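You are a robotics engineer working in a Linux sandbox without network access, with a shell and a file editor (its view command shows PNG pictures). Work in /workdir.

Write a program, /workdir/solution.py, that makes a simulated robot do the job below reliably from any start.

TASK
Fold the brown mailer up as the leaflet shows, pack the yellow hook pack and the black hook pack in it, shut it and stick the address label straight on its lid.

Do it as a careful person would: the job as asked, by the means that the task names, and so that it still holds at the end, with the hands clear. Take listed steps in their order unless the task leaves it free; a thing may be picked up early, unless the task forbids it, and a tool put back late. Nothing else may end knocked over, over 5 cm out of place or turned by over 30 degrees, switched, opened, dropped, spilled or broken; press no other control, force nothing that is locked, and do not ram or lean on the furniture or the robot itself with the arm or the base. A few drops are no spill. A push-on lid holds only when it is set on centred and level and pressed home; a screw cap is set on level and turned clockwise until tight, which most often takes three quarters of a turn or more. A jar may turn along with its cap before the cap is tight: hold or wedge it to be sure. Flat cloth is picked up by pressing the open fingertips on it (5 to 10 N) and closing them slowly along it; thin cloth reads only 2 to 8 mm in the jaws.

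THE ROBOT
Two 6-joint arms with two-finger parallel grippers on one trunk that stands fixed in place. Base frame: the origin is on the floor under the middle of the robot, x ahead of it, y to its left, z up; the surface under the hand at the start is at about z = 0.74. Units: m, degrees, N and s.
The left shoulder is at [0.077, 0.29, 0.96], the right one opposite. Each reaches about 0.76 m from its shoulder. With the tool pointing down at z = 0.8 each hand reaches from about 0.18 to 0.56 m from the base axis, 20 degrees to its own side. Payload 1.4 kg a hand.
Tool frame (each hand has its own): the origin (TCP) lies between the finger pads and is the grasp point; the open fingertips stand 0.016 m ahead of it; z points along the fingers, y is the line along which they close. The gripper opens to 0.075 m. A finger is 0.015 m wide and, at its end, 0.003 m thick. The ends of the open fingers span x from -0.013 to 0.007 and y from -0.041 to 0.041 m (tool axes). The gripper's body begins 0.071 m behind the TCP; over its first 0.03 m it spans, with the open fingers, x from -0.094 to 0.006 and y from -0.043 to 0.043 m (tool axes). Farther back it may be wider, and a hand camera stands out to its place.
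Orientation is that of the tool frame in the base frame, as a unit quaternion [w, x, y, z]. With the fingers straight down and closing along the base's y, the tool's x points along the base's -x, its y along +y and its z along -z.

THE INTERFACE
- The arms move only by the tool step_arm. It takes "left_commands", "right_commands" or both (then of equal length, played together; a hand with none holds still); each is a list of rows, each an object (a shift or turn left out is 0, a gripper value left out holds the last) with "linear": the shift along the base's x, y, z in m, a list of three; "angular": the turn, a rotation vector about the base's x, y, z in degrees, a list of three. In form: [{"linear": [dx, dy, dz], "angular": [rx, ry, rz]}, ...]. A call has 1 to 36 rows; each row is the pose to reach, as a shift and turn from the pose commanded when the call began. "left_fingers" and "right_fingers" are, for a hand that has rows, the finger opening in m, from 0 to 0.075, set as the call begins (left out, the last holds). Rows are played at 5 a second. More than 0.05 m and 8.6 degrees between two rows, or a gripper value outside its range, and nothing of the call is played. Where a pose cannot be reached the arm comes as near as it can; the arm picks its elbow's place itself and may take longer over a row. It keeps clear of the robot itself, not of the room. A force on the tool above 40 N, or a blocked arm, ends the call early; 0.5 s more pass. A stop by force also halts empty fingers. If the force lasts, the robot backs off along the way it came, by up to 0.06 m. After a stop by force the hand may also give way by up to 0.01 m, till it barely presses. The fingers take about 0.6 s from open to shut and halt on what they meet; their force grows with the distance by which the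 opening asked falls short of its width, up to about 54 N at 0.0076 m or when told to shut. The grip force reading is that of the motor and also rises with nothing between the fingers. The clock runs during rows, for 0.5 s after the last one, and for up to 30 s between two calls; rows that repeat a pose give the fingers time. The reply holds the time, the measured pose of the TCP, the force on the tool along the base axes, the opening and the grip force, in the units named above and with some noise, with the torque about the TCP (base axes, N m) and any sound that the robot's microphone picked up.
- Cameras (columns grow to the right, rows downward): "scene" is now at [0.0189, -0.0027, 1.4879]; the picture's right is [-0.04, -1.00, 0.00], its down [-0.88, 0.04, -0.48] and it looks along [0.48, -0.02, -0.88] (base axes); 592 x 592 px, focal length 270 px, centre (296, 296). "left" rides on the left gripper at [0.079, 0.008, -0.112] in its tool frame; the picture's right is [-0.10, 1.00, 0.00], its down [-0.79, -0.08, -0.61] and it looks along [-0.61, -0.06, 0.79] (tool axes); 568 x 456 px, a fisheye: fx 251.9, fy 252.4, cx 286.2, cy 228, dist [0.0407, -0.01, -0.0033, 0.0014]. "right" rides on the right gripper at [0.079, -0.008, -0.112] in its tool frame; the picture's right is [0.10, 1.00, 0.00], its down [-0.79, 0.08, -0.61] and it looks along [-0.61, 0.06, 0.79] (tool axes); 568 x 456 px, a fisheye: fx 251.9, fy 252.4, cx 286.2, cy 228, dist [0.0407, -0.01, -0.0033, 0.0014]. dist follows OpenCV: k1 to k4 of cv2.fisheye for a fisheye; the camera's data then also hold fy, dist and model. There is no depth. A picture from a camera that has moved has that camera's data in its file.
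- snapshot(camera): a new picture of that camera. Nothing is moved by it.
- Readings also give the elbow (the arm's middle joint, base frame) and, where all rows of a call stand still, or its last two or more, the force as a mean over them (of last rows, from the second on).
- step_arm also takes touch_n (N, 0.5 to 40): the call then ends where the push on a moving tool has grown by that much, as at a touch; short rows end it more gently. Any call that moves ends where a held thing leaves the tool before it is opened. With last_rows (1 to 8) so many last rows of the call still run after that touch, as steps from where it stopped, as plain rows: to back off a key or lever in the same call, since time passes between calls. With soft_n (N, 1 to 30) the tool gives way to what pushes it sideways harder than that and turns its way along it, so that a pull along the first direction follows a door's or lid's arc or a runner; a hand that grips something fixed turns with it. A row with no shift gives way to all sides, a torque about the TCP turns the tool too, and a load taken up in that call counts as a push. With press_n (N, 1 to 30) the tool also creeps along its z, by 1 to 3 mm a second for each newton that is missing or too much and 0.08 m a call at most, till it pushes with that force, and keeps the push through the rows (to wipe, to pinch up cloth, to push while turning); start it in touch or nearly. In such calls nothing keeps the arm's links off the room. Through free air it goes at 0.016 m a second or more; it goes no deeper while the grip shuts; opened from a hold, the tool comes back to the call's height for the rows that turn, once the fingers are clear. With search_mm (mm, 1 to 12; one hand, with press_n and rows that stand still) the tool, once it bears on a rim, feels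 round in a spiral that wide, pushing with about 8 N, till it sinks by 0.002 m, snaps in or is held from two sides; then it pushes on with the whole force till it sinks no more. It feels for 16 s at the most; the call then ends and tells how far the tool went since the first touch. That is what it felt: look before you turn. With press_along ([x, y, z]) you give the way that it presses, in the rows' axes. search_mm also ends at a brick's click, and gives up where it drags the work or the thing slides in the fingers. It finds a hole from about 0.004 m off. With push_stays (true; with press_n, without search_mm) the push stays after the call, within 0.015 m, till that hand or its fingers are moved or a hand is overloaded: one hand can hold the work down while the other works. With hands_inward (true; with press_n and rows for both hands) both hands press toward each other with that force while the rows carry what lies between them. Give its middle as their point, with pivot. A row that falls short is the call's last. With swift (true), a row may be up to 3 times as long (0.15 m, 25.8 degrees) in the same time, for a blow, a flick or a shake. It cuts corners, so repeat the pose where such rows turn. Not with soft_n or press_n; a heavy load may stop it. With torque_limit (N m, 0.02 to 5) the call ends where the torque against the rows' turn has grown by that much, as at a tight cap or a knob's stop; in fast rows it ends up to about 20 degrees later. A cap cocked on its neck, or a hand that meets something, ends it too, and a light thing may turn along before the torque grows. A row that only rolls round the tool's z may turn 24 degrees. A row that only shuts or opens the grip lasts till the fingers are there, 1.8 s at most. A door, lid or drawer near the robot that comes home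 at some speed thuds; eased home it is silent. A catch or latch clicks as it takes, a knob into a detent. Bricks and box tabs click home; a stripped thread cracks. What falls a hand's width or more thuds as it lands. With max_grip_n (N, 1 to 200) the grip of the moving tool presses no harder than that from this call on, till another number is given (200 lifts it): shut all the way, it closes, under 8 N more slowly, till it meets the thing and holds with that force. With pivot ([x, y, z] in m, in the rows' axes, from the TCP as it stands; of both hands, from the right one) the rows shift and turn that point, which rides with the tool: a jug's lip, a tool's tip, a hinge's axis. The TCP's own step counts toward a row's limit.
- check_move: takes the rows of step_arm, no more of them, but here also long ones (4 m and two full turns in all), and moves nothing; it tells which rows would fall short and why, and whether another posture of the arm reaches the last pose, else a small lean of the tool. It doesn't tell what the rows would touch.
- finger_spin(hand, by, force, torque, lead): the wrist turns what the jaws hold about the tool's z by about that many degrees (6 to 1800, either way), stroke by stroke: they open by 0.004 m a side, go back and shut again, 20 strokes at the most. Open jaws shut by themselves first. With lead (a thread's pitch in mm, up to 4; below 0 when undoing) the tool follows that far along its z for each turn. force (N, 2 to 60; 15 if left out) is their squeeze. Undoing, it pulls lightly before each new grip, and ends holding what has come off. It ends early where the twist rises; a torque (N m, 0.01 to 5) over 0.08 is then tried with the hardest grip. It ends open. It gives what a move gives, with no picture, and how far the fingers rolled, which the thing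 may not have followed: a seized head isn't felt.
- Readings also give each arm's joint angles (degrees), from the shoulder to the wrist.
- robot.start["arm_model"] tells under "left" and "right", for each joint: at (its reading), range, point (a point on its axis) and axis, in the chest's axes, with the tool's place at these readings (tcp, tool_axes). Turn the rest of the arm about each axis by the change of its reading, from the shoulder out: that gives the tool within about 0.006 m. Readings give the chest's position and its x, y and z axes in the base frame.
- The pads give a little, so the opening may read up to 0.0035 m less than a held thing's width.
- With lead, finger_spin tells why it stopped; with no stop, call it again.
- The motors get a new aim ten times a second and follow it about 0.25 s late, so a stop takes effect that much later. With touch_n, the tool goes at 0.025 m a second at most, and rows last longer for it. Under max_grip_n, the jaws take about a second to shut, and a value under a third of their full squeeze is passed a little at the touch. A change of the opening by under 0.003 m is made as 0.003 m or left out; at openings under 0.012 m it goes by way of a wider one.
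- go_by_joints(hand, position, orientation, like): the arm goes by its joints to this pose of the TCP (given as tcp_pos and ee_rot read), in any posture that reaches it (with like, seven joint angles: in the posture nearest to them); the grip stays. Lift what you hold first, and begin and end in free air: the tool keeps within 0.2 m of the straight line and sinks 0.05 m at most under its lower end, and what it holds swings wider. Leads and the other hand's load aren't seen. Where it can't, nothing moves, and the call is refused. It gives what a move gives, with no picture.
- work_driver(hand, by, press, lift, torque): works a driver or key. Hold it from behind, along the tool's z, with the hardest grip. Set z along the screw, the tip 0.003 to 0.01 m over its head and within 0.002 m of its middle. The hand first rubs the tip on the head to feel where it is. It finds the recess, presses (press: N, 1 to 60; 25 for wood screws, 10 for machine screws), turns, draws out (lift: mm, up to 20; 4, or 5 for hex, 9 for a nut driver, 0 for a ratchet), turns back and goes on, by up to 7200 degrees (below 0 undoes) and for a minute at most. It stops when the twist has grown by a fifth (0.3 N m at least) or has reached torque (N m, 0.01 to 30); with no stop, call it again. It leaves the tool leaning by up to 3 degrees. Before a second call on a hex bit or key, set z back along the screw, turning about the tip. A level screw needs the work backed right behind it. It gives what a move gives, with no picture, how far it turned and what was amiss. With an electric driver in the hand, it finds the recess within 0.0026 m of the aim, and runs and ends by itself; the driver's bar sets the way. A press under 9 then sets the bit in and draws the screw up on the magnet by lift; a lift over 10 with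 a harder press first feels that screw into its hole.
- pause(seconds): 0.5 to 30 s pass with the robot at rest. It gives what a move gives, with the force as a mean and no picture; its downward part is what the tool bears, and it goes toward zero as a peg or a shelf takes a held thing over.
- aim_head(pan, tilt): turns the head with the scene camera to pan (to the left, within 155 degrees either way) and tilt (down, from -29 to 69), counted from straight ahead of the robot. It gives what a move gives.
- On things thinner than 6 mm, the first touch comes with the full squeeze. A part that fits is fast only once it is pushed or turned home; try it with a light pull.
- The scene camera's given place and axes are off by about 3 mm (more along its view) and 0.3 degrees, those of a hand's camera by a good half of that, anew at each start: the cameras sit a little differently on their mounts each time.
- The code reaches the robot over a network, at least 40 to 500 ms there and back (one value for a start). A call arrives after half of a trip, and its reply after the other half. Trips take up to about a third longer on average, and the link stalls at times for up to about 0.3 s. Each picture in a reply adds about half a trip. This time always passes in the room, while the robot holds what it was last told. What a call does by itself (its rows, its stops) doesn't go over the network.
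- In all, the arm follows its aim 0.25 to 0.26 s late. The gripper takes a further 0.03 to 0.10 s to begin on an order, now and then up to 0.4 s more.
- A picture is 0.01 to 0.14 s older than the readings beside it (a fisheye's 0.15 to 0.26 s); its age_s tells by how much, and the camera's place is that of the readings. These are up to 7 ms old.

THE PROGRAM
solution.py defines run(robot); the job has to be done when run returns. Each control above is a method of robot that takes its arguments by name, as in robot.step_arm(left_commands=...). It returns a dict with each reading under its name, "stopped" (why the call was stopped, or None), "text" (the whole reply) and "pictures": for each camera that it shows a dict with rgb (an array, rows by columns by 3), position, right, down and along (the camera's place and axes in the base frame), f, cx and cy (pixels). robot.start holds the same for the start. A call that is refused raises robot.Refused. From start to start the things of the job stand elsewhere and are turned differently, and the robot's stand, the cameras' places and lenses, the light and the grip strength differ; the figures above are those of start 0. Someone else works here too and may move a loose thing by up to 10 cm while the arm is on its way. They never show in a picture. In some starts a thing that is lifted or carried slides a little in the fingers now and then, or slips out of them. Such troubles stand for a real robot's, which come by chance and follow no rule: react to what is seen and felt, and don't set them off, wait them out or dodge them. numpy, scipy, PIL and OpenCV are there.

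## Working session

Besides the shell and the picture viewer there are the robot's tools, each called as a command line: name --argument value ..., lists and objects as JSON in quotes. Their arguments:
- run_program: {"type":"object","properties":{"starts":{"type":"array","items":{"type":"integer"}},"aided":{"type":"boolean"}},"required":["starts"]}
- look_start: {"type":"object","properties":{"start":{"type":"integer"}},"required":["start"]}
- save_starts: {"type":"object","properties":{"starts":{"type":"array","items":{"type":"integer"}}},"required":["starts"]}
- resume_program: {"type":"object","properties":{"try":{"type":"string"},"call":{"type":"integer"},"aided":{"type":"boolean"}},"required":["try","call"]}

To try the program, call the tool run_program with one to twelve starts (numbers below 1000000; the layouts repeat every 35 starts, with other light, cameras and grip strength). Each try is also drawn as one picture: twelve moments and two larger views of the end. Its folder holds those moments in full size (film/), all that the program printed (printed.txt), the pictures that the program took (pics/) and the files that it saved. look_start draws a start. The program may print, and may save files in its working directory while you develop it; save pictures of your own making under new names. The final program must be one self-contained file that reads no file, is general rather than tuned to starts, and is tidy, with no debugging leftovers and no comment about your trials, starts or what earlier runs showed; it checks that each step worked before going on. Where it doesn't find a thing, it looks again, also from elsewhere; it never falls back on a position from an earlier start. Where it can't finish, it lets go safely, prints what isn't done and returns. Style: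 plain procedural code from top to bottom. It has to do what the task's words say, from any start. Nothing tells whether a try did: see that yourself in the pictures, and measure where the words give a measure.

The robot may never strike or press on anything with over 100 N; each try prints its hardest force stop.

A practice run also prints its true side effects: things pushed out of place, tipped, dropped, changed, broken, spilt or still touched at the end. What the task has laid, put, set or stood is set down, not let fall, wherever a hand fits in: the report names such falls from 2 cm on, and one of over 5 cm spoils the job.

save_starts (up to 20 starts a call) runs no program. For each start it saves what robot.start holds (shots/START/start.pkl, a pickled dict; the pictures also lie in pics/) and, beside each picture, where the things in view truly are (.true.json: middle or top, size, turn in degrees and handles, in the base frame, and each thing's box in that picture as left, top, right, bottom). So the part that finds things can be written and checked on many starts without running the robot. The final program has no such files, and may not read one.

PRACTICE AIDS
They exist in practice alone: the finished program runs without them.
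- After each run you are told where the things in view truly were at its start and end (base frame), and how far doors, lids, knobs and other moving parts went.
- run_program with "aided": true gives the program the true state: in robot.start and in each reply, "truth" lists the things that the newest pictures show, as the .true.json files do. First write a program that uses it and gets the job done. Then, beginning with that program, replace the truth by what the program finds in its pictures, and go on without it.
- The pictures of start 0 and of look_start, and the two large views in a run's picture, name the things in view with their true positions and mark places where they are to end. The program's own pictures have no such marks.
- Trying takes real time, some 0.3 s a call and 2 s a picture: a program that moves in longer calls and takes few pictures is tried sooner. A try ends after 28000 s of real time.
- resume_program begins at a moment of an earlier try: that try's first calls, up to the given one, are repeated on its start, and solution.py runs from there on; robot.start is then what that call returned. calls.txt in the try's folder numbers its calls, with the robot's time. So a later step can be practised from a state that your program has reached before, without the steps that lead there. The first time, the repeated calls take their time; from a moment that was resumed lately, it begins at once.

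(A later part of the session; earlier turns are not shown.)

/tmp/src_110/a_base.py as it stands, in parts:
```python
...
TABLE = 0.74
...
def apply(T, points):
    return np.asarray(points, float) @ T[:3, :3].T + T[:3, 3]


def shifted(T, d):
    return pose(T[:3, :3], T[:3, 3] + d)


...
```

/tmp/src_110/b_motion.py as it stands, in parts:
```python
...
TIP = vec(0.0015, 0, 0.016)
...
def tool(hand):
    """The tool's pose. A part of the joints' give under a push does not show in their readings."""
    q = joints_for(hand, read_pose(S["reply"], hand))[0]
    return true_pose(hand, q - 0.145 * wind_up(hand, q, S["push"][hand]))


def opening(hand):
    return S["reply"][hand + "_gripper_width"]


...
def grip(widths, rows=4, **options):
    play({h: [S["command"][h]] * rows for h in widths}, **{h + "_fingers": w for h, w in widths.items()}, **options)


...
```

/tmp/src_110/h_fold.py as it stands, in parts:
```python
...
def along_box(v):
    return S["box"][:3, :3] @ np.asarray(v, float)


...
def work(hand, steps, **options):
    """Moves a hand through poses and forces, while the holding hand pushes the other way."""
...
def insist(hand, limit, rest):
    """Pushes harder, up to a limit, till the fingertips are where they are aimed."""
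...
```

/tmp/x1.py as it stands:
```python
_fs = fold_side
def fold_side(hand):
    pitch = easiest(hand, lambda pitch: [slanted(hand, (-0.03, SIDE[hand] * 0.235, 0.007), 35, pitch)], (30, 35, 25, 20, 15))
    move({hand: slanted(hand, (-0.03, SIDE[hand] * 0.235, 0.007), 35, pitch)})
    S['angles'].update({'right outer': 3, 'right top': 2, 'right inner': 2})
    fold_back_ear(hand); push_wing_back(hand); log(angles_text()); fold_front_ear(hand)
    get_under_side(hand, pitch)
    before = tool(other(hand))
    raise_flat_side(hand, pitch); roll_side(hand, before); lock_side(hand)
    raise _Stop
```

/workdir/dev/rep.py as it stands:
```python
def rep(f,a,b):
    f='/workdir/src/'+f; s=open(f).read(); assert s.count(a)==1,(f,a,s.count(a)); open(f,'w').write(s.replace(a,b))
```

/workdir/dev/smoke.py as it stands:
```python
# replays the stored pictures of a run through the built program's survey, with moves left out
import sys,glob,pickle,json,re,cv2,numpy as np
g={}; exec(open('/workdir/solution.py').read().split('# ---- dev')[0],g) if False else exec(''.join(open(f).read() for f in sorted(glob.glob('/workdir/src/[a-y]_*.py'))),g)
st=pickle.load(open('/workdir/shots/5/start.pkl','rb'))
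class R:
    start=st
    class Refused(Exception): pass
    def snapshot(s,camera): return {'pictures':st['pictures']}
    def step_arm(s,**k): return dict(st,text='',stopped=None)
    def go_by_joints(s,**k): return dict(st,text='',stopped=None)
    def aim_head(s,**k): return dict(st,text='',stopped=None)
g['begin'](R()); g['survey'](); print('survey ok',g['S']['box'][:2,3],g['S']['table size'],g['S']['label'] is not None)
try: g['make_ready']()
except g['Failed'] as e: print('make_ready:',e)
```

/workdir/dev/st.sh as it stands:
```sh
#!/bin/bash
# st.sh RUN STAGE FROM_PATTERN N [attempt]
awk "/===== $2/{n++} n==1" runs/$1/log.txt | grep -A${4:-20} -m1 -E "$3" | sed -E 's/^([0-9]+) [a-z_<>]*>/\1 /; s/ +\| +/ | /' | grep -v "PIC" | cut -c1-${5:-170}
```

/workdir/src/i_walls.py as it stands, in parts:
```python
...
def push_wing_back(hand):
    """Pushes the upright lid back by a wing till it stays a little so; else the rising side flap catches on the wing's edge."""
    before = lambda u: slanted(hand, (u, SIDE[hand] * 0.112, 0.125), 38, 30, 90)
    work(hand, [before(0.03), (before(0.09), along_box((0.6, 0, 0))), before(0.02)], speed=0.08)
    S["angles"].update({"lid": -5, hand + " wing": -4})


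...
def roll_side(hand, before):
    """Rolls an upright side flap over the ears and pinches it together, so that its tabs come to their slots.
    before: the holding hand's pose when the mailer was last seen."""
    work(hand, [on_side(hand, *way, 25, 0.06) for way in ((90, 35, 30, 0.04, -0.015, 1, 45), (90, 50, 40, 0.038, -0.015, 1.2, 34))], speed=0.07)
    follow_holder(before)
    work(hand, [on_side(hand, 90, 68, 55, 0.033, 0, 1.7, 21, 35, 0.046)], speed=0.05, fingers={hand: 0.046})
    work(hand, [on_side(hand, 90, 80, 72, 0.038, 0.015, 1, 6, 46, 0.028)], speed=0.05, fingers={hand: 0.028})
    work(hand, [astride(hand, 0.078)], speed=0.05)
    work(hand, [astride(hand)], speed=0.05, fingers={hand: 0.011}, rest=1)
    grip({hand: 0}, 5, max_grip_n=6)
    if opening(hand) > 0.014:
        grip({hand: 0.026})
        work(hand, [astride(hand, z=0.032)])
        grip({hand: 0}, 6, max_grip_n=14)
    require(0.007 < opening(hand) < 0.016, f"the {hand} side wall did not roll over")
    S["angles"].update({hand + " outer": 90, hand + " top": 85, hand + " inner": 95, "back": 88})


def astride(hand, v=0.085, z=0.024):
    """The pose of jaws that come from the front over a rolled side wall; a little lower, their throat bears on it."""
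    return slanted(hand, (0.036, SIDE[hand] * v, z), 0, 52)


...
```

```bash
cd /workdir; for r in 13 14 17 22 25 28 10 24; do echo "== $r"; dev/st.sh 110_start$r fold_side_right "roll_side" 8 230; done
```

```text
== 13
203 roll_side L(-54,43,33)d(-2,2,-2)F(1,-0,10)w2.1 R(-8,-70,56)d(1,-3,-1)F(-3,-4,2)w59.7 | rt=78 box-2,-3,+0
204 roll_side L(-54,43,33)d(-2,1,-2)F(2,-2,8)w2.1 R(5,-74,44)d(-3,1,-0)F(-1,-2,4)w45.6 | rt=98 ri=24 box-2,-3,+0
205 roll_side L(-54,43,33)d(-2,1,-2)F(1,-0,8)w2.1 R(16,-74,31)d(-5,-1,-1)F(-3,-4,4)w27.9 | ri=57 box-2,-2,+0
206 roll_side L(-54,43,33)d(-0,1,-2)F(-3,1,6)w2.1 R(36,-78,24)d(-7,3,-2)F(-2,-5,3)w27.9 | ri=62 box+0,-2,+1
207 roll_side L(-54,43,33)d(1,2,-2)F(-2,-1,8)w2.1 R(36,-85,24)d(-5,4,-1)F(-1,2,1)w12.9 | rt=69 ri=106 box+2,+0,+1
208 grip R(36,-85,24)d(-4,2,0)F(-0,2,-0)w8.7 | rbe=90 ri=112 box+2,+0,+1
209 lock_side L(-54,43,33)d(1,2,-2)F(-1,-1,7)w2.1 R(36,-85,17)d(-1,5,10)F(-5,-3,16)w8.7 | box+2,+0,+1
210 grip R(36,-85,17)d(-1,8,10)F(-6,-4,18)w13.8 | ri=106 box+2,+0,+1
211 grip R(36,-85,17)d(-1,6,9)F(-4,-1,17)w9.3 | rt=80 ri=100 box+2,+0,+1 !! heard: click, click
== 14
201 roll_side L(-57,38,33)d(-2,2,1)F(-1,1,10)w2.2 R(-8,-70,56)d(-1,-2,-1)F(-3,-3,2)w59.7 | rt=76 box+2,+4,+0
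202 roll_side L(-57,38,33)d(-1,2,1)F(3,3,10)w2.2 R(5,-74,44)d(-6,-1,-2)F(-2,-1,5)w46.0 | rt=98 ri=25 box+2,+4,+1
203 roll_side L(-57,38,33)d(-1,2,1)F(0,0,11)w2.2 R(16,-74,31)d(-5,-1,-1)F(-0,-0,2)w28.3 | ri=55 box+3,+5,+1
204 roll_side L(-57,38,33)d(-1,2,1)F(-2,0,9)w2.2 R(36,-78,24)d(-7,2,-2)F(-3,-2,2)w28.0 | ri=60 box+4,+6,+2
205 roll_side L(-57,38,33)d(0,2,1)F(-2,1,11)w2.2 R(36,-85,24)d(-4,3,-1)F(-0,2,0)w12.0 | rt=69 ri=107 box+5,+6,+2
206 grip R(36,-85,24)d(-5,3,-1)F(-0,3,0)w11.5 | box+5,+6,+2
207 lock_side L(-57,38,33)d(0,2,1)F(-1,1,8)w2.2 R(36,-85,17)d(-1,6,9)F(-3,-2,14)w11.0 | rbe=90 box+5,+6,+2
208 grip R(36,-85,17)d(-1,7,8)F(-3,-2,14)w14.0 | box+5,+6,+2
209 grip R(36,-85,17)d(-1,5,7)F(-3,-1,12)w9.2 | rt=78 ri=102 box+5,+6,+2
== 17
219 roll_side L(-54,39,33)d(-5,3,-1)F(2,1,9)w2.2 R(-8,-70,56)d(1,-4,1)F(-4,-3,3)w59.6 | rt=70 box-7,+1,+1
220 roll_side L(-54,39,33)d(-5,4,-1)F(1,1,8)w2.2 R(5,-74,44)d(1,2,4)F(-3,-0,4)w45.5 | rt=99 box-7,+1,+1
221 roll_side L(-54,39,33)d(-4,4,-1)F(-1,-1,8)w2.2 R(16,-74,31)d(-2,-2,6)F(-4,-4,5)w27.9 | ri=49 box-7,+1,+1
222 roll_side L(-54,39,33)d(-4,4,-2)F(-2,1,8)w2.2 R(36,-78,24)d(-6,1,3)F(-3,-2,3)w27.9 | ri=57 box-5,+2,+2
223 roll_side L(-54,39,33)d(-0,5,-1)F(-2,1,7)w2.2 R(36,-85,24)d(0,4,5)F(1,2,1)w12.8 | rt=70 ri=105 box-0,+5,+2
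224 grip R(36,-85,24)d(0,3,4)F(1,2,0)w12.5 | box-0,+5,+2
225 lock_side L(-54,39,33)d(-0,5,-1)F(-2,1,7)w2.2 R(36,-85,17)d(2,9,15)F(-3,1,12)w12.3 | box-0,+5,+2
226 grip R(36,-85,17)d(2,9,15)F(-2,1,11)w12.3 | box-0,+5,+2
227 grip R(36,-85,17)d(2,9,14)F(-1,0,12)w12.3 | rbe=91 box-0,+5,+2
== 22
199 roll_side L(-53,40,33)d(1,9,-1)F(1,5,12)w2.2 R(-8,-70,56)d(-3,-3,-3)F(-4,-7,5)w59.4 | rt=81 box+1,+12,+4
200 roll_side L(-53,40,33)d(-1,5,-1)F(1,0,10)w2.2 R(5,-74,44)d(-10,3,-2)F(-5,-3,5)w45.5 | rfe=90 rt=99 ri=22 box-3,+4,+2
201 roll_side L(-53,40,33)d(-1,4,-1)F(1,-1,11)w2.2 R(16,-74,31)d(-9,-2,-4)F(-4,-6,2)w27.7 | ri=57 box-3,+4,+2
202 roll_side L(-53,40,33)d(-1,4,-1)F(-2,-0,12)w2.2 R(36,-78,24)d(-13,2,-5)F(-4,-6,0)w27.9 | ri=61 box-1,+5,+3
203 roll_side L(-53,40,33)d(0,5,-1)F(-1,-0,9)w2.2 R(36,-85,24)d(-10,4,-3)F(-3,-4,4)w14.3 | rt=71 ri=102 box+0,+7,+3
204 grip R(36,-85,24)d(-10,4,-2)F(-3,-1,1)w14.3 | box+0,+7,+3
205 grip R(36,-85,24)d(-8,7,0)F(-1,1,-0)w26.4 | rbe=89 ri=90 box+0,+6,+3
206 roll_side L(-53,40,33)d(0,5,-1)F(-2,-1,10)w2.2 R(36,-85,32)d(-8,7,-7)F(0,2,-2)w26.4 | box+0,+6,+3
207 grip R(36,-85,32)d(-8,4,-7)F(-0,1,-1)w15.2 | ri=100 box-1,+6,+2
== 25
222 roll_side L(-57,40,34)d(1,2,-1)F(-0,-1,10)w2.3 R(-8,-70,56)d(1,-4,1)F(1,-1,-1)w60.3 | rt=75 box-4,-2,+0
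223 roll_side L(-57,40,34)d(1,1,-1)F(2,-0,9)w2.3 R(5,-74,44)d(-2,2,2)F(0,2,5)w46.4 | rt=99 ri=18 box-4,-1,+0
224 roll_side L(-57,40,34)d(1,1,-1)F(2,-1,9)w2.3 R(16,-74,31)d(-1,-2,1)F(-4,-3,2)w26.1 | rbe=90 ri=57 box-3,-1,+0
225 roll_side L(-57,40,34)d(2,1,-1)F(-3,1,8)w2.3 R(36,-78,24)d(-4,1,-0)F(-4,-2,2)w26.7 | ri=62 box-2,-0,+1
226 roll_side L(-57,40,34)d(2,2,-1)F(-3,2,9)w2.3 R(36,-85,24)d(-1,3,2)F(-0,1,0)w11.3 | rt=69 ri=108 box-1,+1,+1
227 grip R(36,-85,24)d(-1,2,2)F(-0,2,-1)w11.0 | box-1,+1,+1
228 lock_side L(-57,40,34)d(2,2,-1)F(-3,-1,8)w2.3 R(36,-85,17)d(1,8,11)F(-3,-0,14)w11.0 | box-1,+1,+1
229 grip R(36,-85,17)d(1,9,11)F(-2,1,15)w13.9 | box-1,+1,+1
230 grip R(36,-85,17)d(1,7,9)F(-2,-0,12)w9.3 | rt=80 ri=100 box-1,+1,+1 !! heard: click, click
== 28
201 roll_side L(-68,48,34)d(7,-7,6)F(1,-1,11)w2.3 R(-8,-70,56)d(-6,-6,-7)F(1,-1,-2)w59.7 | box-6,+1,+3
202 roll_side L(-68,48,34)d(8,-7,7)F(1,-2,8)w2.3 R(5,-74,44)d(-9,-14,-14)F(-2,-3,1)w45.6 | box-6,+1,+3
203 roll_side L(-68,48,34)d(8,-7,6)F(2,-1,10)w2.3 R(16,-74,31)d(-5,-11,-7)F(-1,-4,2)w27.7 | rfe=85 box-6,+1,+3
204 roll_side L(-68,48,34)d(8,-7,6)F(-2,-1,9)w2.3 R(36,-78,24)d(-3,-2,-3)F(-1,-3,2)w27.7 | box-6,+1,+3
205 roll_side L(-68,48,34)d(8,-7,6)F(-1,-0,9)w2.3 R(36,-85,24)d(-3,-2,-4)F(1,4,-2)w10.5 | rfe=88 box-6,+1,+3
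206 grip R(36,-85,24)d(-3,1,-3)F(0,2,0)w2.7 | rfe=90 rbe=92 box-5,+2,+3
FAILED Failed('the right side wall did not roll over') F=90 B=90 lfe=90 rfe=90 rbe=92 lo=90 lt=87 li=93 rw=1
207 clear_hands L(-60,40,40)d(-2,0,-2)F(0,0,-2)w2.3 | box-5,+2,+3
208 grip L(-60,40,40)d(-2,1,-2)F(-1,-0,-0)w22.6 | rbe=90 box-2,+3,+1
== 10
198 roll_side L(-58,38,33)d(-0,1,1)F(1,-0,11)w2.2 R(-8,-70,56)d(1,-2,2)F(-1,-1,1)w60.1 | rt=69 box-5,-1,+1
199 roll_side L(-58,38,33)d(0,1,1)F(2,-0,10)w2.2 R(5,-74,44)d(-1,2,1)F(-2,-2,6)w46.2 | rt=98 ri=16 box-5,-1,+1
200 roll_side L(-58,38,33)d(1,1,1)F(1,0,10)w2.2 R(16,-74,31)d(-2,-1,1)F(-3,-3,3)w28.2 | rbe=90 ri=52 box-5,-1,+2
201 roll_side L(-58,38,33)d(1,1,1)F(-1,1,9)w2.2 R(36,-78,24)d(-6,3,-1)F(-4,-3,3)w28.2 | ri=58 box-4,+0,+2
202 roll_side L(-58,38,33)d(1,1,1)F(-0,0,8)w2.2 R(36,-85,24)d(-3,4,0)F(-0,2,-0)w12.4 | rt=70 ri=105 box-2,+1,+2
203 grip R(36,-85,24)d(-3,4,0)F(-0,2,-1)w12.4 | box-2,+1,+2
204 lock_side L(-58,38,33)d(1,1,1)F(-1,-0,8)w2.2 R(36,-85,17)d(1,6,7)F(-2,-1,13)w12.4 | box-2,+1,+2
205 grip R(36,-85,17)d(1,6,7)F(-3,-2,14)w12.1 | box-2,+1,+2
206 grip R(36,-85,17)d(1,6,7)F(-3,-2,14)w12.1 | box-2,+1,+2
== 24
189 roll_side L(-52,44,33)d(2,-1,0)F(-2,-1,10)w2.0 R(-8,-70,56)d(-2,-4,-1)F(0,-2,2)w59.4 | rt=76 box-6,+3,-0
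190 roll_side L(-52,44,33)d(2,-1,0)F(1,-2,10)w2.0 R(5,-74,44)d(-3,0,-2)F(-1,-1,6)w45.5 | rt=98 ri=24 box-6,+3,-0
191 roll_side L(-52,44,33)d(3,-1,1)F(-0,-2,10)w2.0 R(16,-74,31)d(-4,-2,-3)F(-2,-3,3)w27.8 | rfe=90 ri=57 box-5,+3,-0
192 roll_side L(-52,44,33)d(3,-0,0)F(-3,-0,8)w2.0 R(36,-78,24)d(-6,2,-3)F(-2,-3,3)w27.8 | ri=61 box-4,+4,+1
193 roll_side L(-52,44,33)d(4,0,1)F(-2,0,10)w2.0 R(36,-85,24)d(-3,2,-1)F(-0,3,-1)w11.0 | rt=70 ri=108 box-3,+5,+1
194 grip R(36,-85,24)d(-4,1,-1)F(0,1,0)w9.0 | ri=110 box-3,+5,+1
195 lock_side L(-52,44,33)d(4,0,0)F(-3,-0,9)w2.0 R(36,-85,17)d(-2,4,6)F(-3,-2,16)w9.3 | B=89 rt=81 ri=99 box-3,+5,+1 !! heard: click, click
196 lock_side L(-52,44,33)d(4,0,1)F(-2,-1,9)w2.0 R(36,-85,24)d(-3,1,-3)F(0,1,-0)w9.3 | box-3,+5,+1
197 lock_side L(-52,44,33)d(4,0,1)F(-3,1,9)w2.0 R(36,-85,90)d(-2,-1,-3)F(-0,-0,-2)w35.4 | box-4,+5,+1
```

```bash
cd /workdir; cat dev/last.py; grep -n "def line\|def pose_text\|d(" dev/*.py | head; cat dev/build.py | head -80; ls runs/113_start27/film
```

```text
# last scene pictures of runs, cut round the mailer and the feeder
exec(open('/workdir/dev/lib.py').read())
ims=[]
for r in sys.argv[1:]:
    f=sorted(glob.glob(f'/workdir/runs/{r}/pics/*scene.png'),key=lambda f:int(f.split('/')[-1].split('_')[0]))[-1]
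    im=cv2.resize(load(f)['rgb'][130:400,170:500],None,fx=1.25,fy=1.25).copy(); cv2.putText(im,r,(4,16),0,0.5,(255,255,0),1); ims.append(im)
montage(ims,3)
dev/att.py:3:exec(''.join(open(f).read() for f in sorted(glob.glob('/workdir/src/[a-y]_*.py'))))
dev/att.py:5:_C={'__name__':'x'}; exec(open('/workdir/dev/col.py').read().replace('step=0.003','step=0.005'),_C)
dev/att.py:18:    for part,P0 in PART(h,round(float(w),3)).items():
dev/att.py:19:        W=apply(T,P0); out.append((1000*np.maximum(W[:,0]-0.162,W[:,2]-0.856).min(),part,'plate'))
dev/att.py:21:        out.append((P[:,2].min()*1000,part,'table'))
dev/att.py:25:            if len(Q): out.append((1000*np.hypot(_poly(Q,ol),Q[:,2]-0.0015).min()-1.5,part,n))
dev/att.py:26:    return sorted(out)
dev/att.py:30:        S['box']=on_table(B[0,3]+dx,B[1,3]+dy,yaw_of(B)+da); m.append(joints_for(h,f())[1])
dev/att.py:35:        f=lambda:slanted(h,tip,*a,finger=finger); m=margin(h,f)
dev/att.py:36:        if m<-3: res.append((m-50,a,m,None,None)); continue
import sys,glob,pickle,base64,zlib
# build.py [final] [ck=FILE] [until=STAGE] [tries=N] [x=dev/extra.py]
o=dict(a.split('=') if '=' in a else (a,1) for a in sys.argv[1:])
src=''.join(open(f).read() for f in sorted(glob.glob('/workdir/src/[a-y]_*.py')))
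if 'final' not in o:
    st=''
    if 'ck' in o:
        raws=[]
        for g in o['ck'].split(','):
            f=sorted(glob.glob(g))[0]; raw=open(f,'rb').read()
            if '/st_' in f: raw=pickle.dumps((int(f[-7:-4]),o['from'],pickle.loads(raw)))
            raws.append(pickle.loads(raw)); print(f.split('/')[1],'resume at call',*raws[-1][:2])
        st=base64.b64encode(zlib.compress(pickle.dumps(raws))).decode()
    src+=open('/workdir/dev/harness.py').read()+f"\n_STATE={st!r}\n_UNTIL={o.get('until')!r}\n_FROM={o.get('from')!r}\n_TRIES={int(o.get('tries',9))}\n"+(open(o['x']).read() if 'x' in o else '')
open('/workdir/solution.py','w').write(src); compile(src,'s','exec')
00_499s.png
01_499s.png
02_499s.png
03_499s.png
04_527s.png
05_527s.png
06_537s.png
07_537s.png
08_558s.png
09_558s.png
10_559s.png
11_559s.png
```

View /workdir/runs/113_start27/film.png

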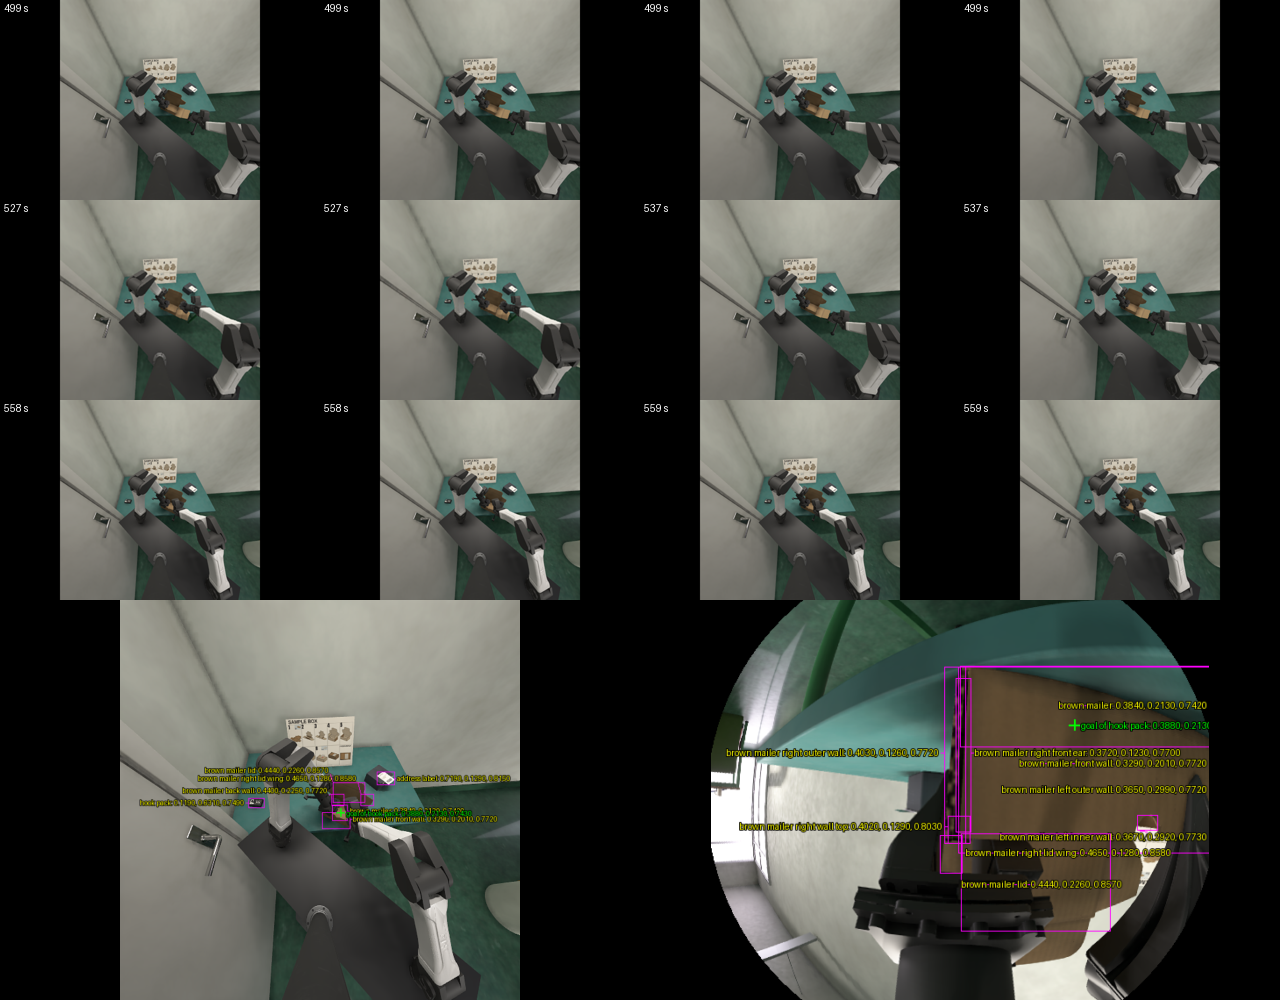

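```bash
cd /workdir; python3 - <<'E'
exec(open('dev/rep.py').read())
rep('i_walls.py','''    work(hand, [astride(hand, 0.078)], speed=0.05)
''','''    work(hand, [astride(hand, 0.078)], speed=0.05)
    if apply(tool(hand), TIP)[2] > TABLE + 0.027:
        insist(hand, 3, 1)
''')
rep('i_walls.py','''    if opening(hand) > 0.014:
        grip({hand: 0.026})
        work(hand, [astride(hand, z=0.032)])
        grip({hand: 0}, 6, max_grip_n=14)
''','''    for squeeze in (14, 25):
        if opening(hand) > 0.015:  # the tabs have stuck on the floor
            grip({hand: 0.03})
            work(hand, [(shifted(astride(hand, z=0.015), along_box((-0.018, 0, 0))), (0, 0, -1))], rest=1)
            grip({hand: 0}, 6, max_grip_n=squeeze)
''')
rep('i_walls.py','''{"lid": -5, hand + " wing": -4}''','''{"lid": -1, hand + " wing": -1}''')
E
python3 dev/build.py ck=runs/110_start27/st_203.pkl from=fold_side_right x=/tmp/x1.py tries=1; cat dev/harness.py | head -70
```

```text
110_start27 resume at call 203 fold_side_right


import pickle as _pk, base64 as _b64, zlib as _zl, traceback as _tb, time as _time
np.set_printoptions(precision=1, suppress=True, linewidth=200)
_LOG = open('log.txt', 'w')
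def log(*a): print(*a, file=_LOG, flush=True)
SHORT = {'front wall': 'F', 'back wall': 'B', 'lid': 'Lid', 'tuck flap': 'T', 'left front ear': 'lfe', 'right front ear': 'rfe', 'left back ear': 'lbe', 'right back ear': 'rbe',
         'left outer wall': 'lo', 'left wall top': 'lt', 'left inner wall': 'li', 'right outer wall': 'ro', 'right wall top': 'rt', 'right inner wall': 'ri', 'left lid wing': 'lw', 'right lid wing': 'rw'}
LONG={'F':'front','B':'back','Lid':'lid','T':'flap',**{a[0]+k:f'{a} {n}' for a in HANDS for k,n in dict(fe='front ear',be='back ear',o='outer',t='top',i='inner',w='wing').items()}}
def truth():
    d = {'packs': []}
    for t in S['robot'].last or []:
        if t['name'] == 'brown mailer': d['box'] = t
        elif t['name'][13:] in SHORT: d[SHORT[t['name'][13:]]] = t['now']
        elif t['name'] == 'address label': d['label'] = t
        elif t['name'] == 'hook pack': d['packs'].append(t)
    return d
def true_box():
    b = truth().get('box'); return b and on_table(b['centre'][0], b['centre'][1], b['yaw'] + 90)
def angles_text():
    d = truth(); return ' '.join(f"{k}={d[k]:.0f}" for k in SHORT.values() if k in d and abs(d[k]) > 0.6)
def box_text():
    B = true_box()
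    if B is None or 'box' not in S: return ''
    E = inv(S['box']) @ B
    return 'box%+.0f,%+.0f,%+.0f' % (E[0, 3] * 1000, E[1, 3] * 1000, yaw_of(E)) + (' t%s' % truth()['box']['tilt'] if truth()['box']['tilt'] else '')
def stack():
    skip = ('g', 'play', 'move', 'work', 'run', 'keep_trying', '<module>', 'stack', 'wrapped', '_run', '<listcomp>', '<lambda>', 'look')
    fr = [f for f in _tb.extract_stack() if f.filename == stack.__code__.co_filename and f.name not in skip]
    return '>'.join(f.name for f in fr[-2:])
class _Count:
    def __init__(s, r, n): s._r = r; s.n = n; s.start = r.start; s.Refused = r.Refused; s.last = r.start.get('truth'); s.t = 0; s.was = {}
    def __getattr__(s, k):
        f = getattr(s._r, k)
        def g(*a, **kw):
            out = f(*a, **kw); s.n += 1
            s.last = out.get('truth'); s.t = out.get('time', s.t)
            line = f'{s.n} {stack()}'
            if k == 'snapshot':
                line += ' PIC ' + kw['camera']; _pk.dump(_state(), open(f'st_{s.n:03d}.pkl', 'wb'))
            elif k == 'step_arm' and 'box' in S:
                old = S['reply']; S['reply'] = out
                for h in HANDS:
                    if h + '_commands' in kw:
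                        tip, aim = apply(inv(S['box']) @ tool(h), TIP) * 1000, apply(inv(S['box']) @ S['aim'][h], TIP) * 1000
                        F = S['box'][:3, :3].T @ out[h + '_ft_force']
                        line += ' %s(%.0f,%.0f,%.0f)' % (h[0].upper(), *aim) + 'd(%.0f,%.0f,%.0f)' % tuple(tip - aim) + 'F(%.0f,%.0f,%.0f)' % tuple(F) + 'w%.1f' % (out[h + '_gripper_width'] * 1000)
                S['reply'] = old
                d = truth(); ch = [f"{k}={d[k]:.0f}" for k in SHORT.values() if k in d and abs(d[k] - s.was.get(k, 0)) > 2]
                s.was.update({c.split('=')[0]: float(c.split('=')[1]) for c in ch})
                line += ' | ' + ' '.join(ch) + ' ' + box_text()
            extra = [l for l in out.get('text', '').split('\n') if any(w in l for w in ('stopped', 'reach', 'leant', 'sound', 'click', 'heard', 'clear', 'left the', 'thud', 'slid'))]
            if extra and k != 'check_move': line += ' !! ' + ' | '.join(extra)[:200]
            log(line)
            return out
        return g
def _state():
    d = {k: v for k, v in S.items() if k != 'robot'}
    d['reply'] = {k: v for k, v in d['reply'].items() if k != 'pictures'}
    d['_truth'] = S['robot'].last
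    return d
def checkpoint(name):
    _pk.dump((S['robot'].n, name, _state()), open(f"ck_{S['robot'].n:03d}_{name}.pkl", 'wb'))
_begin, _keep, _track = begin, keep_trying, track
_SKIP = []
def begin(robot):
    if _STATE:
        n, name, d = min(_pk.loads(_zl.decompress(_b64.b64decode(_STATE))), key=lambda c: abs(c[2]['reply']['time'] - robot.start['time']) + 1000 * np.abs(np.subtract(c[2]['reply']['left_tcp_pos'], robot.start['left_tcp_pos'])).sum()); S.update(d); S['robot'] = _Count(robot, n); _SKIP.append(name); S['robot'].last = d['_truth']
    else: _begin(_Count(robot, 0))
class _Stop(BaseException): pass
```

resume_program --try "110_start27" --call 203 --aided true

```text
start 27: the program ran to its end; ended at 568 s after 32 calls; force stops 0; side effects: none; picture: runs/114_start27/film.png
truly, at the start (base frame, m): brown mailer middle [0.408, 0.392, 0.741], turned -106.0 degrees; hook pack middle [0.184, 0.468, 0.749], turned 26.0 degrees; brown mailer inside top [0.411, 0.391, 0.743], turned -106.0 degrees; hook pack middle [0.119, 0.631, 0.749], turned -55.0 degrees; address label middle [0.719, 0.129, 0.815], turned -11.0 degrees; brown mailer right front ear middle [0.295, 0.311, 0.741], turned to -0.0 degrees (shut 90.0, open 0.0); brown mailer front wall middle [0.324, 0.417, 0.741], turned to 0.0 degrees (shut 90.0, open 0.0); brown mailer right outer wall middle [0.374, 0.278, 0.741], turned to -0.0 degrees (shut 90.0, open 0.0); brown mailer right wall top middle [0.365, 0.246, 0.741], turned to 0.0 degrees (shut 90.0, open 0.0); brown mailer right inner wall middle [0.355, 0.214, 0.741], turned to 0.0 degrees (shut 90.0, open 0.0); brown mailer left front ear middle [0.356, 0.522, 0.741], turned to -0.0 degrees (shut 90.0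, open 0.0); brown mailer right back ear middle [0.459, 0.263, 0.741], turned to 0.0 degrees (shut 90.0, open 0.0); brown mailer back wall middle [0.491, 0.368, 0.741], turned to -0.0 degrees (shut 90.0, open 0.0); brown mailer left outer wall middle [0.441, 0.507, 0.741], turned to -0.0 degrees (shut 90.0, open 0.0); brown mailer left wall top middle [0.451, 0.539, 0.741], turned to 0.0 degrees (shut 90.0, open 0.0); brown mailer left back ear middle [0.521, 0.474, 0.741], turned to 0.0 degrees (shut 90.0, open 0.0)
truly, at the end (base frame, m): brown mailer middle [0.38, 0.21, 0.741], turned -78.0 degrees; hook pack middle [0.184, 0.468, 0.749], turned 26.0 degrees; brown mailer inside top [0.384, 0.21, 0.743], turned -78.0 degrees; hook pack middle [0.119, 0.631, 0.749], turned -55.0 degrees; address label middle [0.719, 0.129, 0.815], turned -11.0 degrees; brown mailer left lid wing middle [0.412, 0.318, 0.858], turned to 12.2 degrees (shut 90.0, open 0.0); brown mailer right lid wing middle [0.459, 0.125, 0.858], turned to -1.3 degrees (shut 90.0, open 0.0); brown mailer left wall top middle [0.362, 0.293, 0.803], turned to 85.1 degrees (shut 90.0, open 0.0); brown mailer right wall top middle [0.398, 0.126, 0.803], turned to 80.4 degrees (shut 90.0, open 0.0); brown mailer left outer wall middle [0.362, 0.296, 0.772], turned to 89.6 degrees (shut 90.0, open 0.0); brown mailer left inner wall middle [0.363, 0.289, 0.773], turned to 94.2 degrees (shut 90.0, open 0.0); brown mailer right outer wall middle [0.399, 0.123, 0.772], turned to 89.6 degrees (shut 90.0, open 0.0); brown mailer right front ear middle [0.368, 0.12, 0.77], turned to 89.5 degrees (shut 90.0, open 0.0); brown mailer right inner wall middle [0.397, 0.13, 0.774], turned to 98.9 degrees (shut 90.0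, open 0.0); brown mailer right back ear middle [0.429, 0.133, 0.771], turned to 89.5 degrees (shut 90.0, open 0.0); brown mailer lid middle [0.437, 0.222, 0.857], turned to -0.7 degrees (shut 90.0, open 0.0)
truly, parts that move: brown mailer right front ear turns from 90 (shut) to 0 (open) degrees: -0 at the start, -0 to 171.8 on the way, 89.5 at the end; brown mailer front wall turns from 90 (shut) to 0 (open) degrees: 0 at the start, 0 to 91.3 on the way, 91.1 at the end; brown mailer right outer wall turns from 90 (shut) to 0 (open) degrees: -0 at the start, -0.4 to 90.6 on the way, 89.6 at the end; brown mailer right wall top turns from 90 (shut) to 0 (open) degrees: 0 at the start, 0 to 98.8 on the way, 80.4 at the end; brown mailer right inner wall turns from 90 (shut) to 0 (open) degrees: 0 at the start, 0 to 107.9 on the way, 98.9 at the end; brown mailer left front ear turns from 90 (shut) to 0 (open) degrees: -0 at the start, -0 to -0 on the way, -0 at the end; brown mailer right back ear turns from 90 (shut) to 0 (open) degrees: 0 at the start, 0 to 172 on the way, 89.5 at the end; brown mailer back wall turns from 90 (shut) to 0 (open) degrees: -0 at the start, -0 to 90.9 on the way, 89.3 at the end
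calls 235 t=568 Lid=-1 rfe=90 rbe=90 lo=90 lt=85 li=94 ro=90 rt=80 ri=99 lw=12 rw=-1
```

```bash
cd /workdir; awk '/raise_flat_side/{f=1} f' runs/114_start27/log.txt | cut -c1-230 | head -40
```

```text
218 fold_side>raise_flat_side L(-56,41,33)d(2,2,0)F(-5,0,9)w2.4 R(-20,-148,90)d(-3,-3,-3)F(-4,-2,-1)w0.0 | ro=49 box-1,-3,+0
219 fold_side>raise_flat_side L(-56,41,33)d(2,2,0)F(-5,1,10)w2.4 R(-4,-78,79)d(1,-6,-2)F(-1,-4,1)w60.2 | ro=91 rt=15 ri=12 box-1,-3,+0
220 fold_side>roll_side L(-56,41,33)d(2,2,0)F(-2,1,10)w2.4 R(-8,-70,56)d(1,-1,2)F(-5,-5,4)w60.3 | rt=68 box-1,-3,+0
221 fold_side>roll_side L(-56,41,33)d(3,2,0)F(-1,-1,8)w2.3 R(5,-74,44)d(-3,4,4)F(-3,-2,4)w46.4 | rt=98 box-1,-3,+0
222 fold_side>roll_side L(-56,41,33)d(5,2,0)F(1,1,7)w2.2 R(16,-74,31)d(-3,1,7)F(-2,-2,3)w26.2 | rbe=94 ri=49 box+1,-1,+1
223 fold_side>roll_side L(-56,41,33)d(7,2,0)F(-2,-1,7)w2.2 R(36,-78,24)d(-5,6,6)F(-5,-3,2)w27.7 | ri=54 box+4,-1,+1
224 roll_side>insist L(-56,41,33)d(8,2,1)F(-1,0,10)w2.4 R(36,-78,24)d(-1,6,2)F(-6,-5,3)w27.7 | ri=57 box+4,-1,+1
225 roll_side>insist L(-56,41,33)d(8,1,1)F(1,0,10)w2.3 R(36,-78,24)d(-0,7,3)F(-2,1,3)w27.6 |  box+4,-1,+1
226 fold_side>roll_side L(-56,41,33)d(8,3,0)F(3,1,3)w2.2 R(36,-85,24)d(2,7,5)F(3,5,-1)w13.5 | rfe=92 rt=71 ri=102 box+6,-0,+1
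227 roll_side>grip R(36,-85,24)d(2,5,4)F(1,2,-1)w9.3 | rfe=90 rbe=90 ri=108 box+6,-0,+1
228 lock_side>bear_down L(-56,41,33)d(8,3,0)F(3,1,4)w2.1 R(36,-85,17)d(4,9,14)F(-3,-3,12)w9.4 | rt=80 ri=100 box+6,-0,+1 !! heard: click, click
229 fold_side>lock_side L(-56,41,33)d(8,3,0)F(2,1,6)w2.1 R(36,-85,24)d(2,4,3)F(2,2,-2)w9.3 |  box+6,-0,+1
230 fold_side>lock_side L(-56,41,33)d(8,3,0)F(2,1,5)w2.1 R(36,-85,90)d(-1,-2,-3)F(0,-0,-2)w35.3 |  box+6,-0,+1
231 lock_side>release L(-56,41,33)d(5,3,0)F(3,0,-2)w2.1 |  box+2,-2,+1 t1
232 release>grip L(-56,41,33)d(3,3,-0)F(2,0,-2)w30.1 |  box+2,-1,+1
233 lock_side>release L(-53,75,82)d(1,0,1)F(-0,-1,-2)w30.1 |  box+2,-1,+1
234 step_aside>travel L(0,210,130)d(0,-1,-2)F(-3,-2,-2)w30.1 R(-0,-210,130)d(-2,-1,-1)F(-6,-4,-1)w35.3 |  box+2,-1,+1
235 track>track PIC scene
   track 0.96 box-3,-3,-0 lid 1/-1 at [382.1 213.9] 12
===== end t=568 cpu=2 Lid=-1 rfe=90 rbe=90 lo=90 lt=85 li=94 ro=90 rt=80 ri=99 lw=12 rw=-1
```

```bash
cd /workdir; ls -ld --time-style=full-iso runs/110_* runs/109_* runs/111* runs/106_* | awk '{print $7,$9}' | sort | cut -c1-40; python3 dev/smoke.py 2>&1 | tail -5; grep -n "def opening" -A22 dev/dry2.py | head -50
```

```text
04:03:16.675126874 runs/106_start10
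04:07:19.055135733 runs/106_start27
04:09:43.495141012 runs/106_start5
04:10:06.147117853 runs/106_start26
04:10:18.143142278 runs/106_start6
04:11:38.711145223 runs/106_start23
04:11:57.891145924 runs/106_start20
04:13:49.995150021 runs/106_start15
04:14:00.987150423 runs/106_start8
04:14:04.363150546 runs/106_start11
04:16:11.163155181 runs/106_start4
04:17:04.415157127 runs/106_start12
06:52:24.271497760 runs/109_start6
07:46:35.871616604 runs/110_start21
07:49:06.767622119 runs/110_start16
07:51:10.303626634 runs/110_start13
07:53:08.779630964 runs/110_start10
07:54:10.179633208 runs/110_start14
07:54:27.271633833 runs/110_start27
07:55:14.271635551 runs/110_start24
07:55:42.215636572 runs/110_start25
07:56:20.075637956 runs/110_start22
07:56:47.351638953 runs/110_start17
07:59:19.539644515 runs/110_start28
07:59:36.339645129 runs/110_start18
09:31:28.103846580 runs/111_start27
survey ok [0.35479318 0.13558204] [0.3175 0.48  ] False
make_ready: the blank could not be slid to its place
51:def opening(h): return dict(roll_side=.009,take_pack=.047,carry_in=.047,crease_wing=.006).get(inspect.stack(0)[1].function,.002)
52-def track(*a,**k):
53-    if S['angles']['back']>30 and S['angles']['front']<80: S['angles']['front']=50
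54-    if S['angles']['back']==88 and not S.get('side'): S['angles']['back']=80
55-    return .9
56-def require(c,t):
57-    if not c and 'cannot reach' not in t: raise Failed(t)
58-def drag(goal):
59-    PL.append('d'); before=len(REC); _drag(goal); tw=yaw_of(inv(S['box'])@goal); two=len({r[2] for r in REC[before:] if r[3].endswith('drag')})==2
60-    S['box']=goal@pose(rz((np.clip(tw,-50,50) if two else 0)-tw))
61-def choose_place(*a,**k):
62-    B,bad=_cp(*a,**k); return B,bad
63-def find_pack(c,p): return PK.get(c)
64-def fit_pack(p,T): return T,1
65-def find_label(p): return LAB[0]
66-def fit_label(p,T,*a): return T,1
67-def fit_solids(*a,**k): return np.zeros(3),1
68-def packed(): park(*HANDS); return dict(IN)
69-def labelled(): park(*HANDS); S['lab']=S.get('lab',0)+1; return S['lab']>1
70-_pd,_dp,_tp=put_down,draw_pack,take_pack
71-def take_pack(h,c,p,g): _tp(h,c,p,g); S['g']=c,g
72-def put_down(h,T,w):
73-    _pd(h,T,w); c,g=S['g']; P=T@inv(g); S['obstacles']=S['obstacles'][np.linalg.norm((S['obstacles']-PK[c][:3,3])[:,:2],axis=1)>.06]
```

```bash
cd /workdir; export OMP_NUM_THREADS=1 OPENBLAS_NUM_THREADS=1; time LIM=-3 timeout 280 python3 dev/dry2.py 24 29 33 2>&1 | tail -20; cat src/k_lid.py
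```

```text
24 d(40,13,3)(39,13,4)(36,-3,-14)(36,4,-4)turn(40,11,-3)
29 d(35,7,11)(38,1,-6)(41,10,8)(39,14,6)turn(40,4,2)
33 d(35,5,11)(36,0,-12)(41,4,4)(38,11,10)(40,4,2)
    -7 plate r back_wall:raise_back_wall>leave_lid (-12, -171, 3)
    -6 plate r stick_label:stick_label>lay_label (-124, -425, 106)


# ---------------------------------------------------------------- the lid

def twist_wing(hand):
    """Pinches a wing of the standing lid and turns it forward; the lid leans back a little so that the wing clears the side."""
    name, lid = hand + " wing", S["angles"]["lid"]
    start = S["box"] @ placings()[name]
    grasp = lambda lean: inv(start) @ slanted(hand, on_arc(name, S["angles"][name], 0.018, -SIDE[hand] * 0.185), lean, 0, 90)
    at = lambda lean, back, angle: S["box"] @ placings({"lid": lid - back, name: angle})[name] @ grasp(lean)
    lean = easiest(hand, lambda lean: [backed(start @ grasp(lean), 0.05), at(lean, 10, 25), at(lean, 0, 95)], (42, 50, 35, 58, 28))
    pinch(hand, start @ grasp(lean), 0.05, 0.13, back=0.05)
    work(hand, [at(lean, *way) for way in ((10, 25), (10, 50), (5, 75), (0, 95))], speed=0.08, rest=3)
    work(hand, [at(lean, 0, 72), at(lean, 0, 50)], speed=0.08)
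    work(hand, [at(lean, 0, 50)], fingers={hand: 0.03}, rest=2)
    work(hand, [backed(at(lean, 0, 50), 0.06)])
    S["angles"][name] = 50


def crease_wing(hand):
    """Pushes a wing on round with the front finger and shuts the jaws on wing and lid.
    So sharp a fold springs back to about square."""
    name, along, width = hand + " wing", -SIDE[hand] * 0.18, 0.054
    front = lambda a: slanted(hand, on_arc(name, a, 0.036, along, np.interp(a, (60, 100), (0.0045, 0.0015))), 60, 0, 90, -width / 2)
    hop(hand, backed(front(20), 0.04), 0.13, width)
    work(hand, [front(20)] + [(front(a), spring(name, a) / 0.036 * tangent(name, a)) for a in range(45, 136, 15)], speed=0.07)
    shut = slanted(hand, on_arc(name, 180, 0.032, along, 0.0015), 60, 0, 90)
    work(hand, [shut], fingers={hand: 0}, rest=10)
    thickness = opening(hand)
    work(hand, [shut], fingers={hand: width}, rest=2)
    work(hand, [front(a) for a in (135, 115, 95, 80)] + [backed(front(80), 0.05)], speed=0.1)
    require(0.004 < thickness < 0.012, f"the {hand} wing was not folded")
    S["angles"][name] = 96


def take_hold(hand, poses=()):
    """Holds the mailer by its front wall, at a place that suits these poses, the shutting of the lid and the laying of the label."""
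    taking = lambda yaw: [] if S["label"] is None else [on_label("right", S["label"], 20, yaw)]
    yaw = easiest("right", taking, sorted(range(-40, 41, 5), key=abs))
    laying = [("right", (-54, -20, 84), yaw, 55, 90), ("right", (-54, -20, 84), min(yaw, -12), 55, 90), ("right", (-19, -20, 100), yaw, 65, 90)]
    step_aside(*HANDS)
    track("lid")
    hold_front_wall(hand, choose_place([*poses, *CLOSING_POSES, *laying], feet=FEET[:2], left=0.15)[0])
    track("lid")


def fold_wing(hand):
    take_hold(other(hand), 3 * WING_POSES if hand == "left" else mirrored(WING_POSES))
    if S["angles"][hand + " wing"] < 40:
        twist_wing(hand)
    crease_wing(hand)
    step_aside(hand)
    release(0.04)


def fold_flap():
    """Pinches the tuck flap and bends it forward, leaning the lid back to get further."""
    hand = "right"
    take_hold(other(hand))
    start = S["angles"]["lid"]

    def at(lean, flap, lid):
        point = apply(placings({"lid": lid, "flap": flap})["flap"], (0.2475, 0.02 * SIDE[hand], CARD / 2))
        return slanted(hand, point, lean, flap + lid + S["angles"]["back"] - 90, 90)

    lean = easiest(hand, lambda lean: [backed(at(lean, 0, start), 0.05), at(lean, 100, -28)], (35, 42, 49, 56, 63))
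    pinch(hand, at(lean, 0, start), 0.06, 0.22, back=0.05)
    work(hand, [at(lean, flap, -0.28 * flap) for flap in (20, 40, 60, 80, 100)], speed=0.08, rest=6)
    work(hand, [at(lean, 80, -12), at(lean, 58, 8), at(lean, 56, 0)], speed=0.08)
    work(hand, [at(lean, 56, 0)], fingers={hand: 0.04}, rest=2)
    work(hand, [backed(at(lean, 56, 0), 0.06)])
    S["angles"].update(flap=55, lid=0)
    release(0.04)
    step_aside(*HANDS)
    track("lid", "flap", also=[{"flap": 0}])
    require(S["angles"]["flap"] > 25, "the tuck flap did not stay bent")
    S["angles"]["flap"] = 55


def over_ridge(hand, lid, flap, lean):
    """The pose of open jaws whose front fingertip is on the flap and whose rear one is over the lid; their opening; and the
    force that holds both creases at these angles. The fingers point the way they push, since the wrist is soft across them."""
    placed, width = placings({"lid": lid, "flap": flap}), np.interp(flap, (95, 107), (0.054, 0.042))
    point = apply(placed["flap"], (0.2635, -0.004 * SIDE[hand], -0.003))
    levers = [np.cross(point - apply(placed[name], PANELS[name][1][:3, 3]), (0, 1, 0))[[0, 2]] for name in ("lid", "flap")]
    u, z = 0.9 * np.linalg.solve(levers, [spring("lid", lid), spring("flap", flap)])
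    return slanted(hand, point, lean, np.interp(lid + flap, (60, 110), (0, 36)), 90, -width / 2), width, along_box((u, 0, z))


def tuck_flap(hand, lean):
    """Pushes the flap in with the front finger and leads the lid down, till the flap is behind the front wall.
    The mailer backs onto the other hand, whose give tells where it is. Gives the lead that the hand needed."""
    box, stop, lead = S["box"], tool(other(hand)), np.zeros(3)
    for way in ((0, 0), (13, 60), (24, 69), (30, 79), (33, 90), (36, 99), (39, 107), (44, 110), (49, 111), (54, 111), (58, 111), (62, 111), (66, 110)):
        way = np.maximum(way, (S["angles"]["lid"], S["angles"]["flap"]))
        for _ in range(4):
            T, width, force = over_ridge(hand, *way, lean)
            move({hand: [(shifted(T, lead), force)]}, speed=0.05, fingers={hand: width})
            S["box"] = shifted(box, along_box((max(0, (apply(tool(other(hand)), TIP) - apply(stop, TIP)) @ box[:3, 0]), 0, 0)))
            off = apply(over_ridge(hand, *way, lean)[0], TIP) - apply(tool(hand), TIP)
            lead = np.clip(lead + 0.6 * off, -0.02, 0.02)
            if np.linalg.norm(off) < 0.0035:
                break
        require(np.linalg.norm(off) < 0.012, "the tuck flap jammed")
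    return lead


def shut_lid():
    on_lid = lambda hand, lid, pitch, lean: slanted(hand, on_arc("lid", lid, 0.076, -0.004 * SIDE[hand], 0.0025), lean, pitch, 90, 0.021)
    above = lambda hand, lean, out=0: shifted(over_ridge(hand, S["angles"]["lid"], S["angles"]["flap"], lean)[0], along_box((0, SIDE[hand] * out, 0.035)))
    behind = lambda hand, u=0.02: shifted(behind_lid(hand, 90, 0.052, 0, 0.004), along_box((u, 0, 0)))
    hand, lean = max(((h, lean) for lean in (25, 35, 45) for h in HANDS), key=lambda way: min(
        8, *(ease(way[0], T) for T in (above(*way), above(*way, 0.11), over_ridge(way[0], 30, 79, way[1])[0], on_lid(way[0], 90, -8, way[1]))),
        *(ease(other(way[0]), backed(behind(other(way[0])), back)) for back in (0, 0.13))))
    holder = other(hand)
    clear = behind(holder)
    go(holder, backed(clear, 0.13), 0)
    move({holder: [clear, behind(holder, -0.004)]}, speed=0.08, rest=2)
    track("lid")
    go(hand, above(hand, lean, 0.11), 0.054)
    go(hand, above(hand, lean))
    lead = tuck_flap(hand, lean)
    move({hand: [(shifted(on_lid(hand, a, pitch, lean), share * lead), along_box((2.5 * share, 0, -1.5)))
                 for a, pitch, share in ((69, 36, 1), (73, 28, 0.6), (78, 12, 0), (84, 0, 0), (88, -8, 0))]}, speed=0.05)
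    home = on_lid(hand, 90, -8, lean)
    move({hand: [(home, (0, 0, -7))], holder: clear}, speed=0.05, rest=3)
    move({hand: [home, raised(home, 0.008)]}, speed=0.08)
    grip({hand: 0.075})
    move({hand: raised(home, 0.09), holder: backed(clear, 0.08)}, speed=0.08)
    S["angles"].update(lid=90, flap=90)
    step_aside(*HANDS)
    track("lid", "flap", also=[{"lid": 50, "flap": 50}], cameras=HANDS)
    require(S["angles"]["lid"] > 76, "the lid did not stay shut")
real	0m41.264s
user	1m2.890s
sys	0m0.144s
```

```bash
cd /workdir; python3 dev/build.py; cp -r src /tmp/src_115
```

```text
(no output)
```

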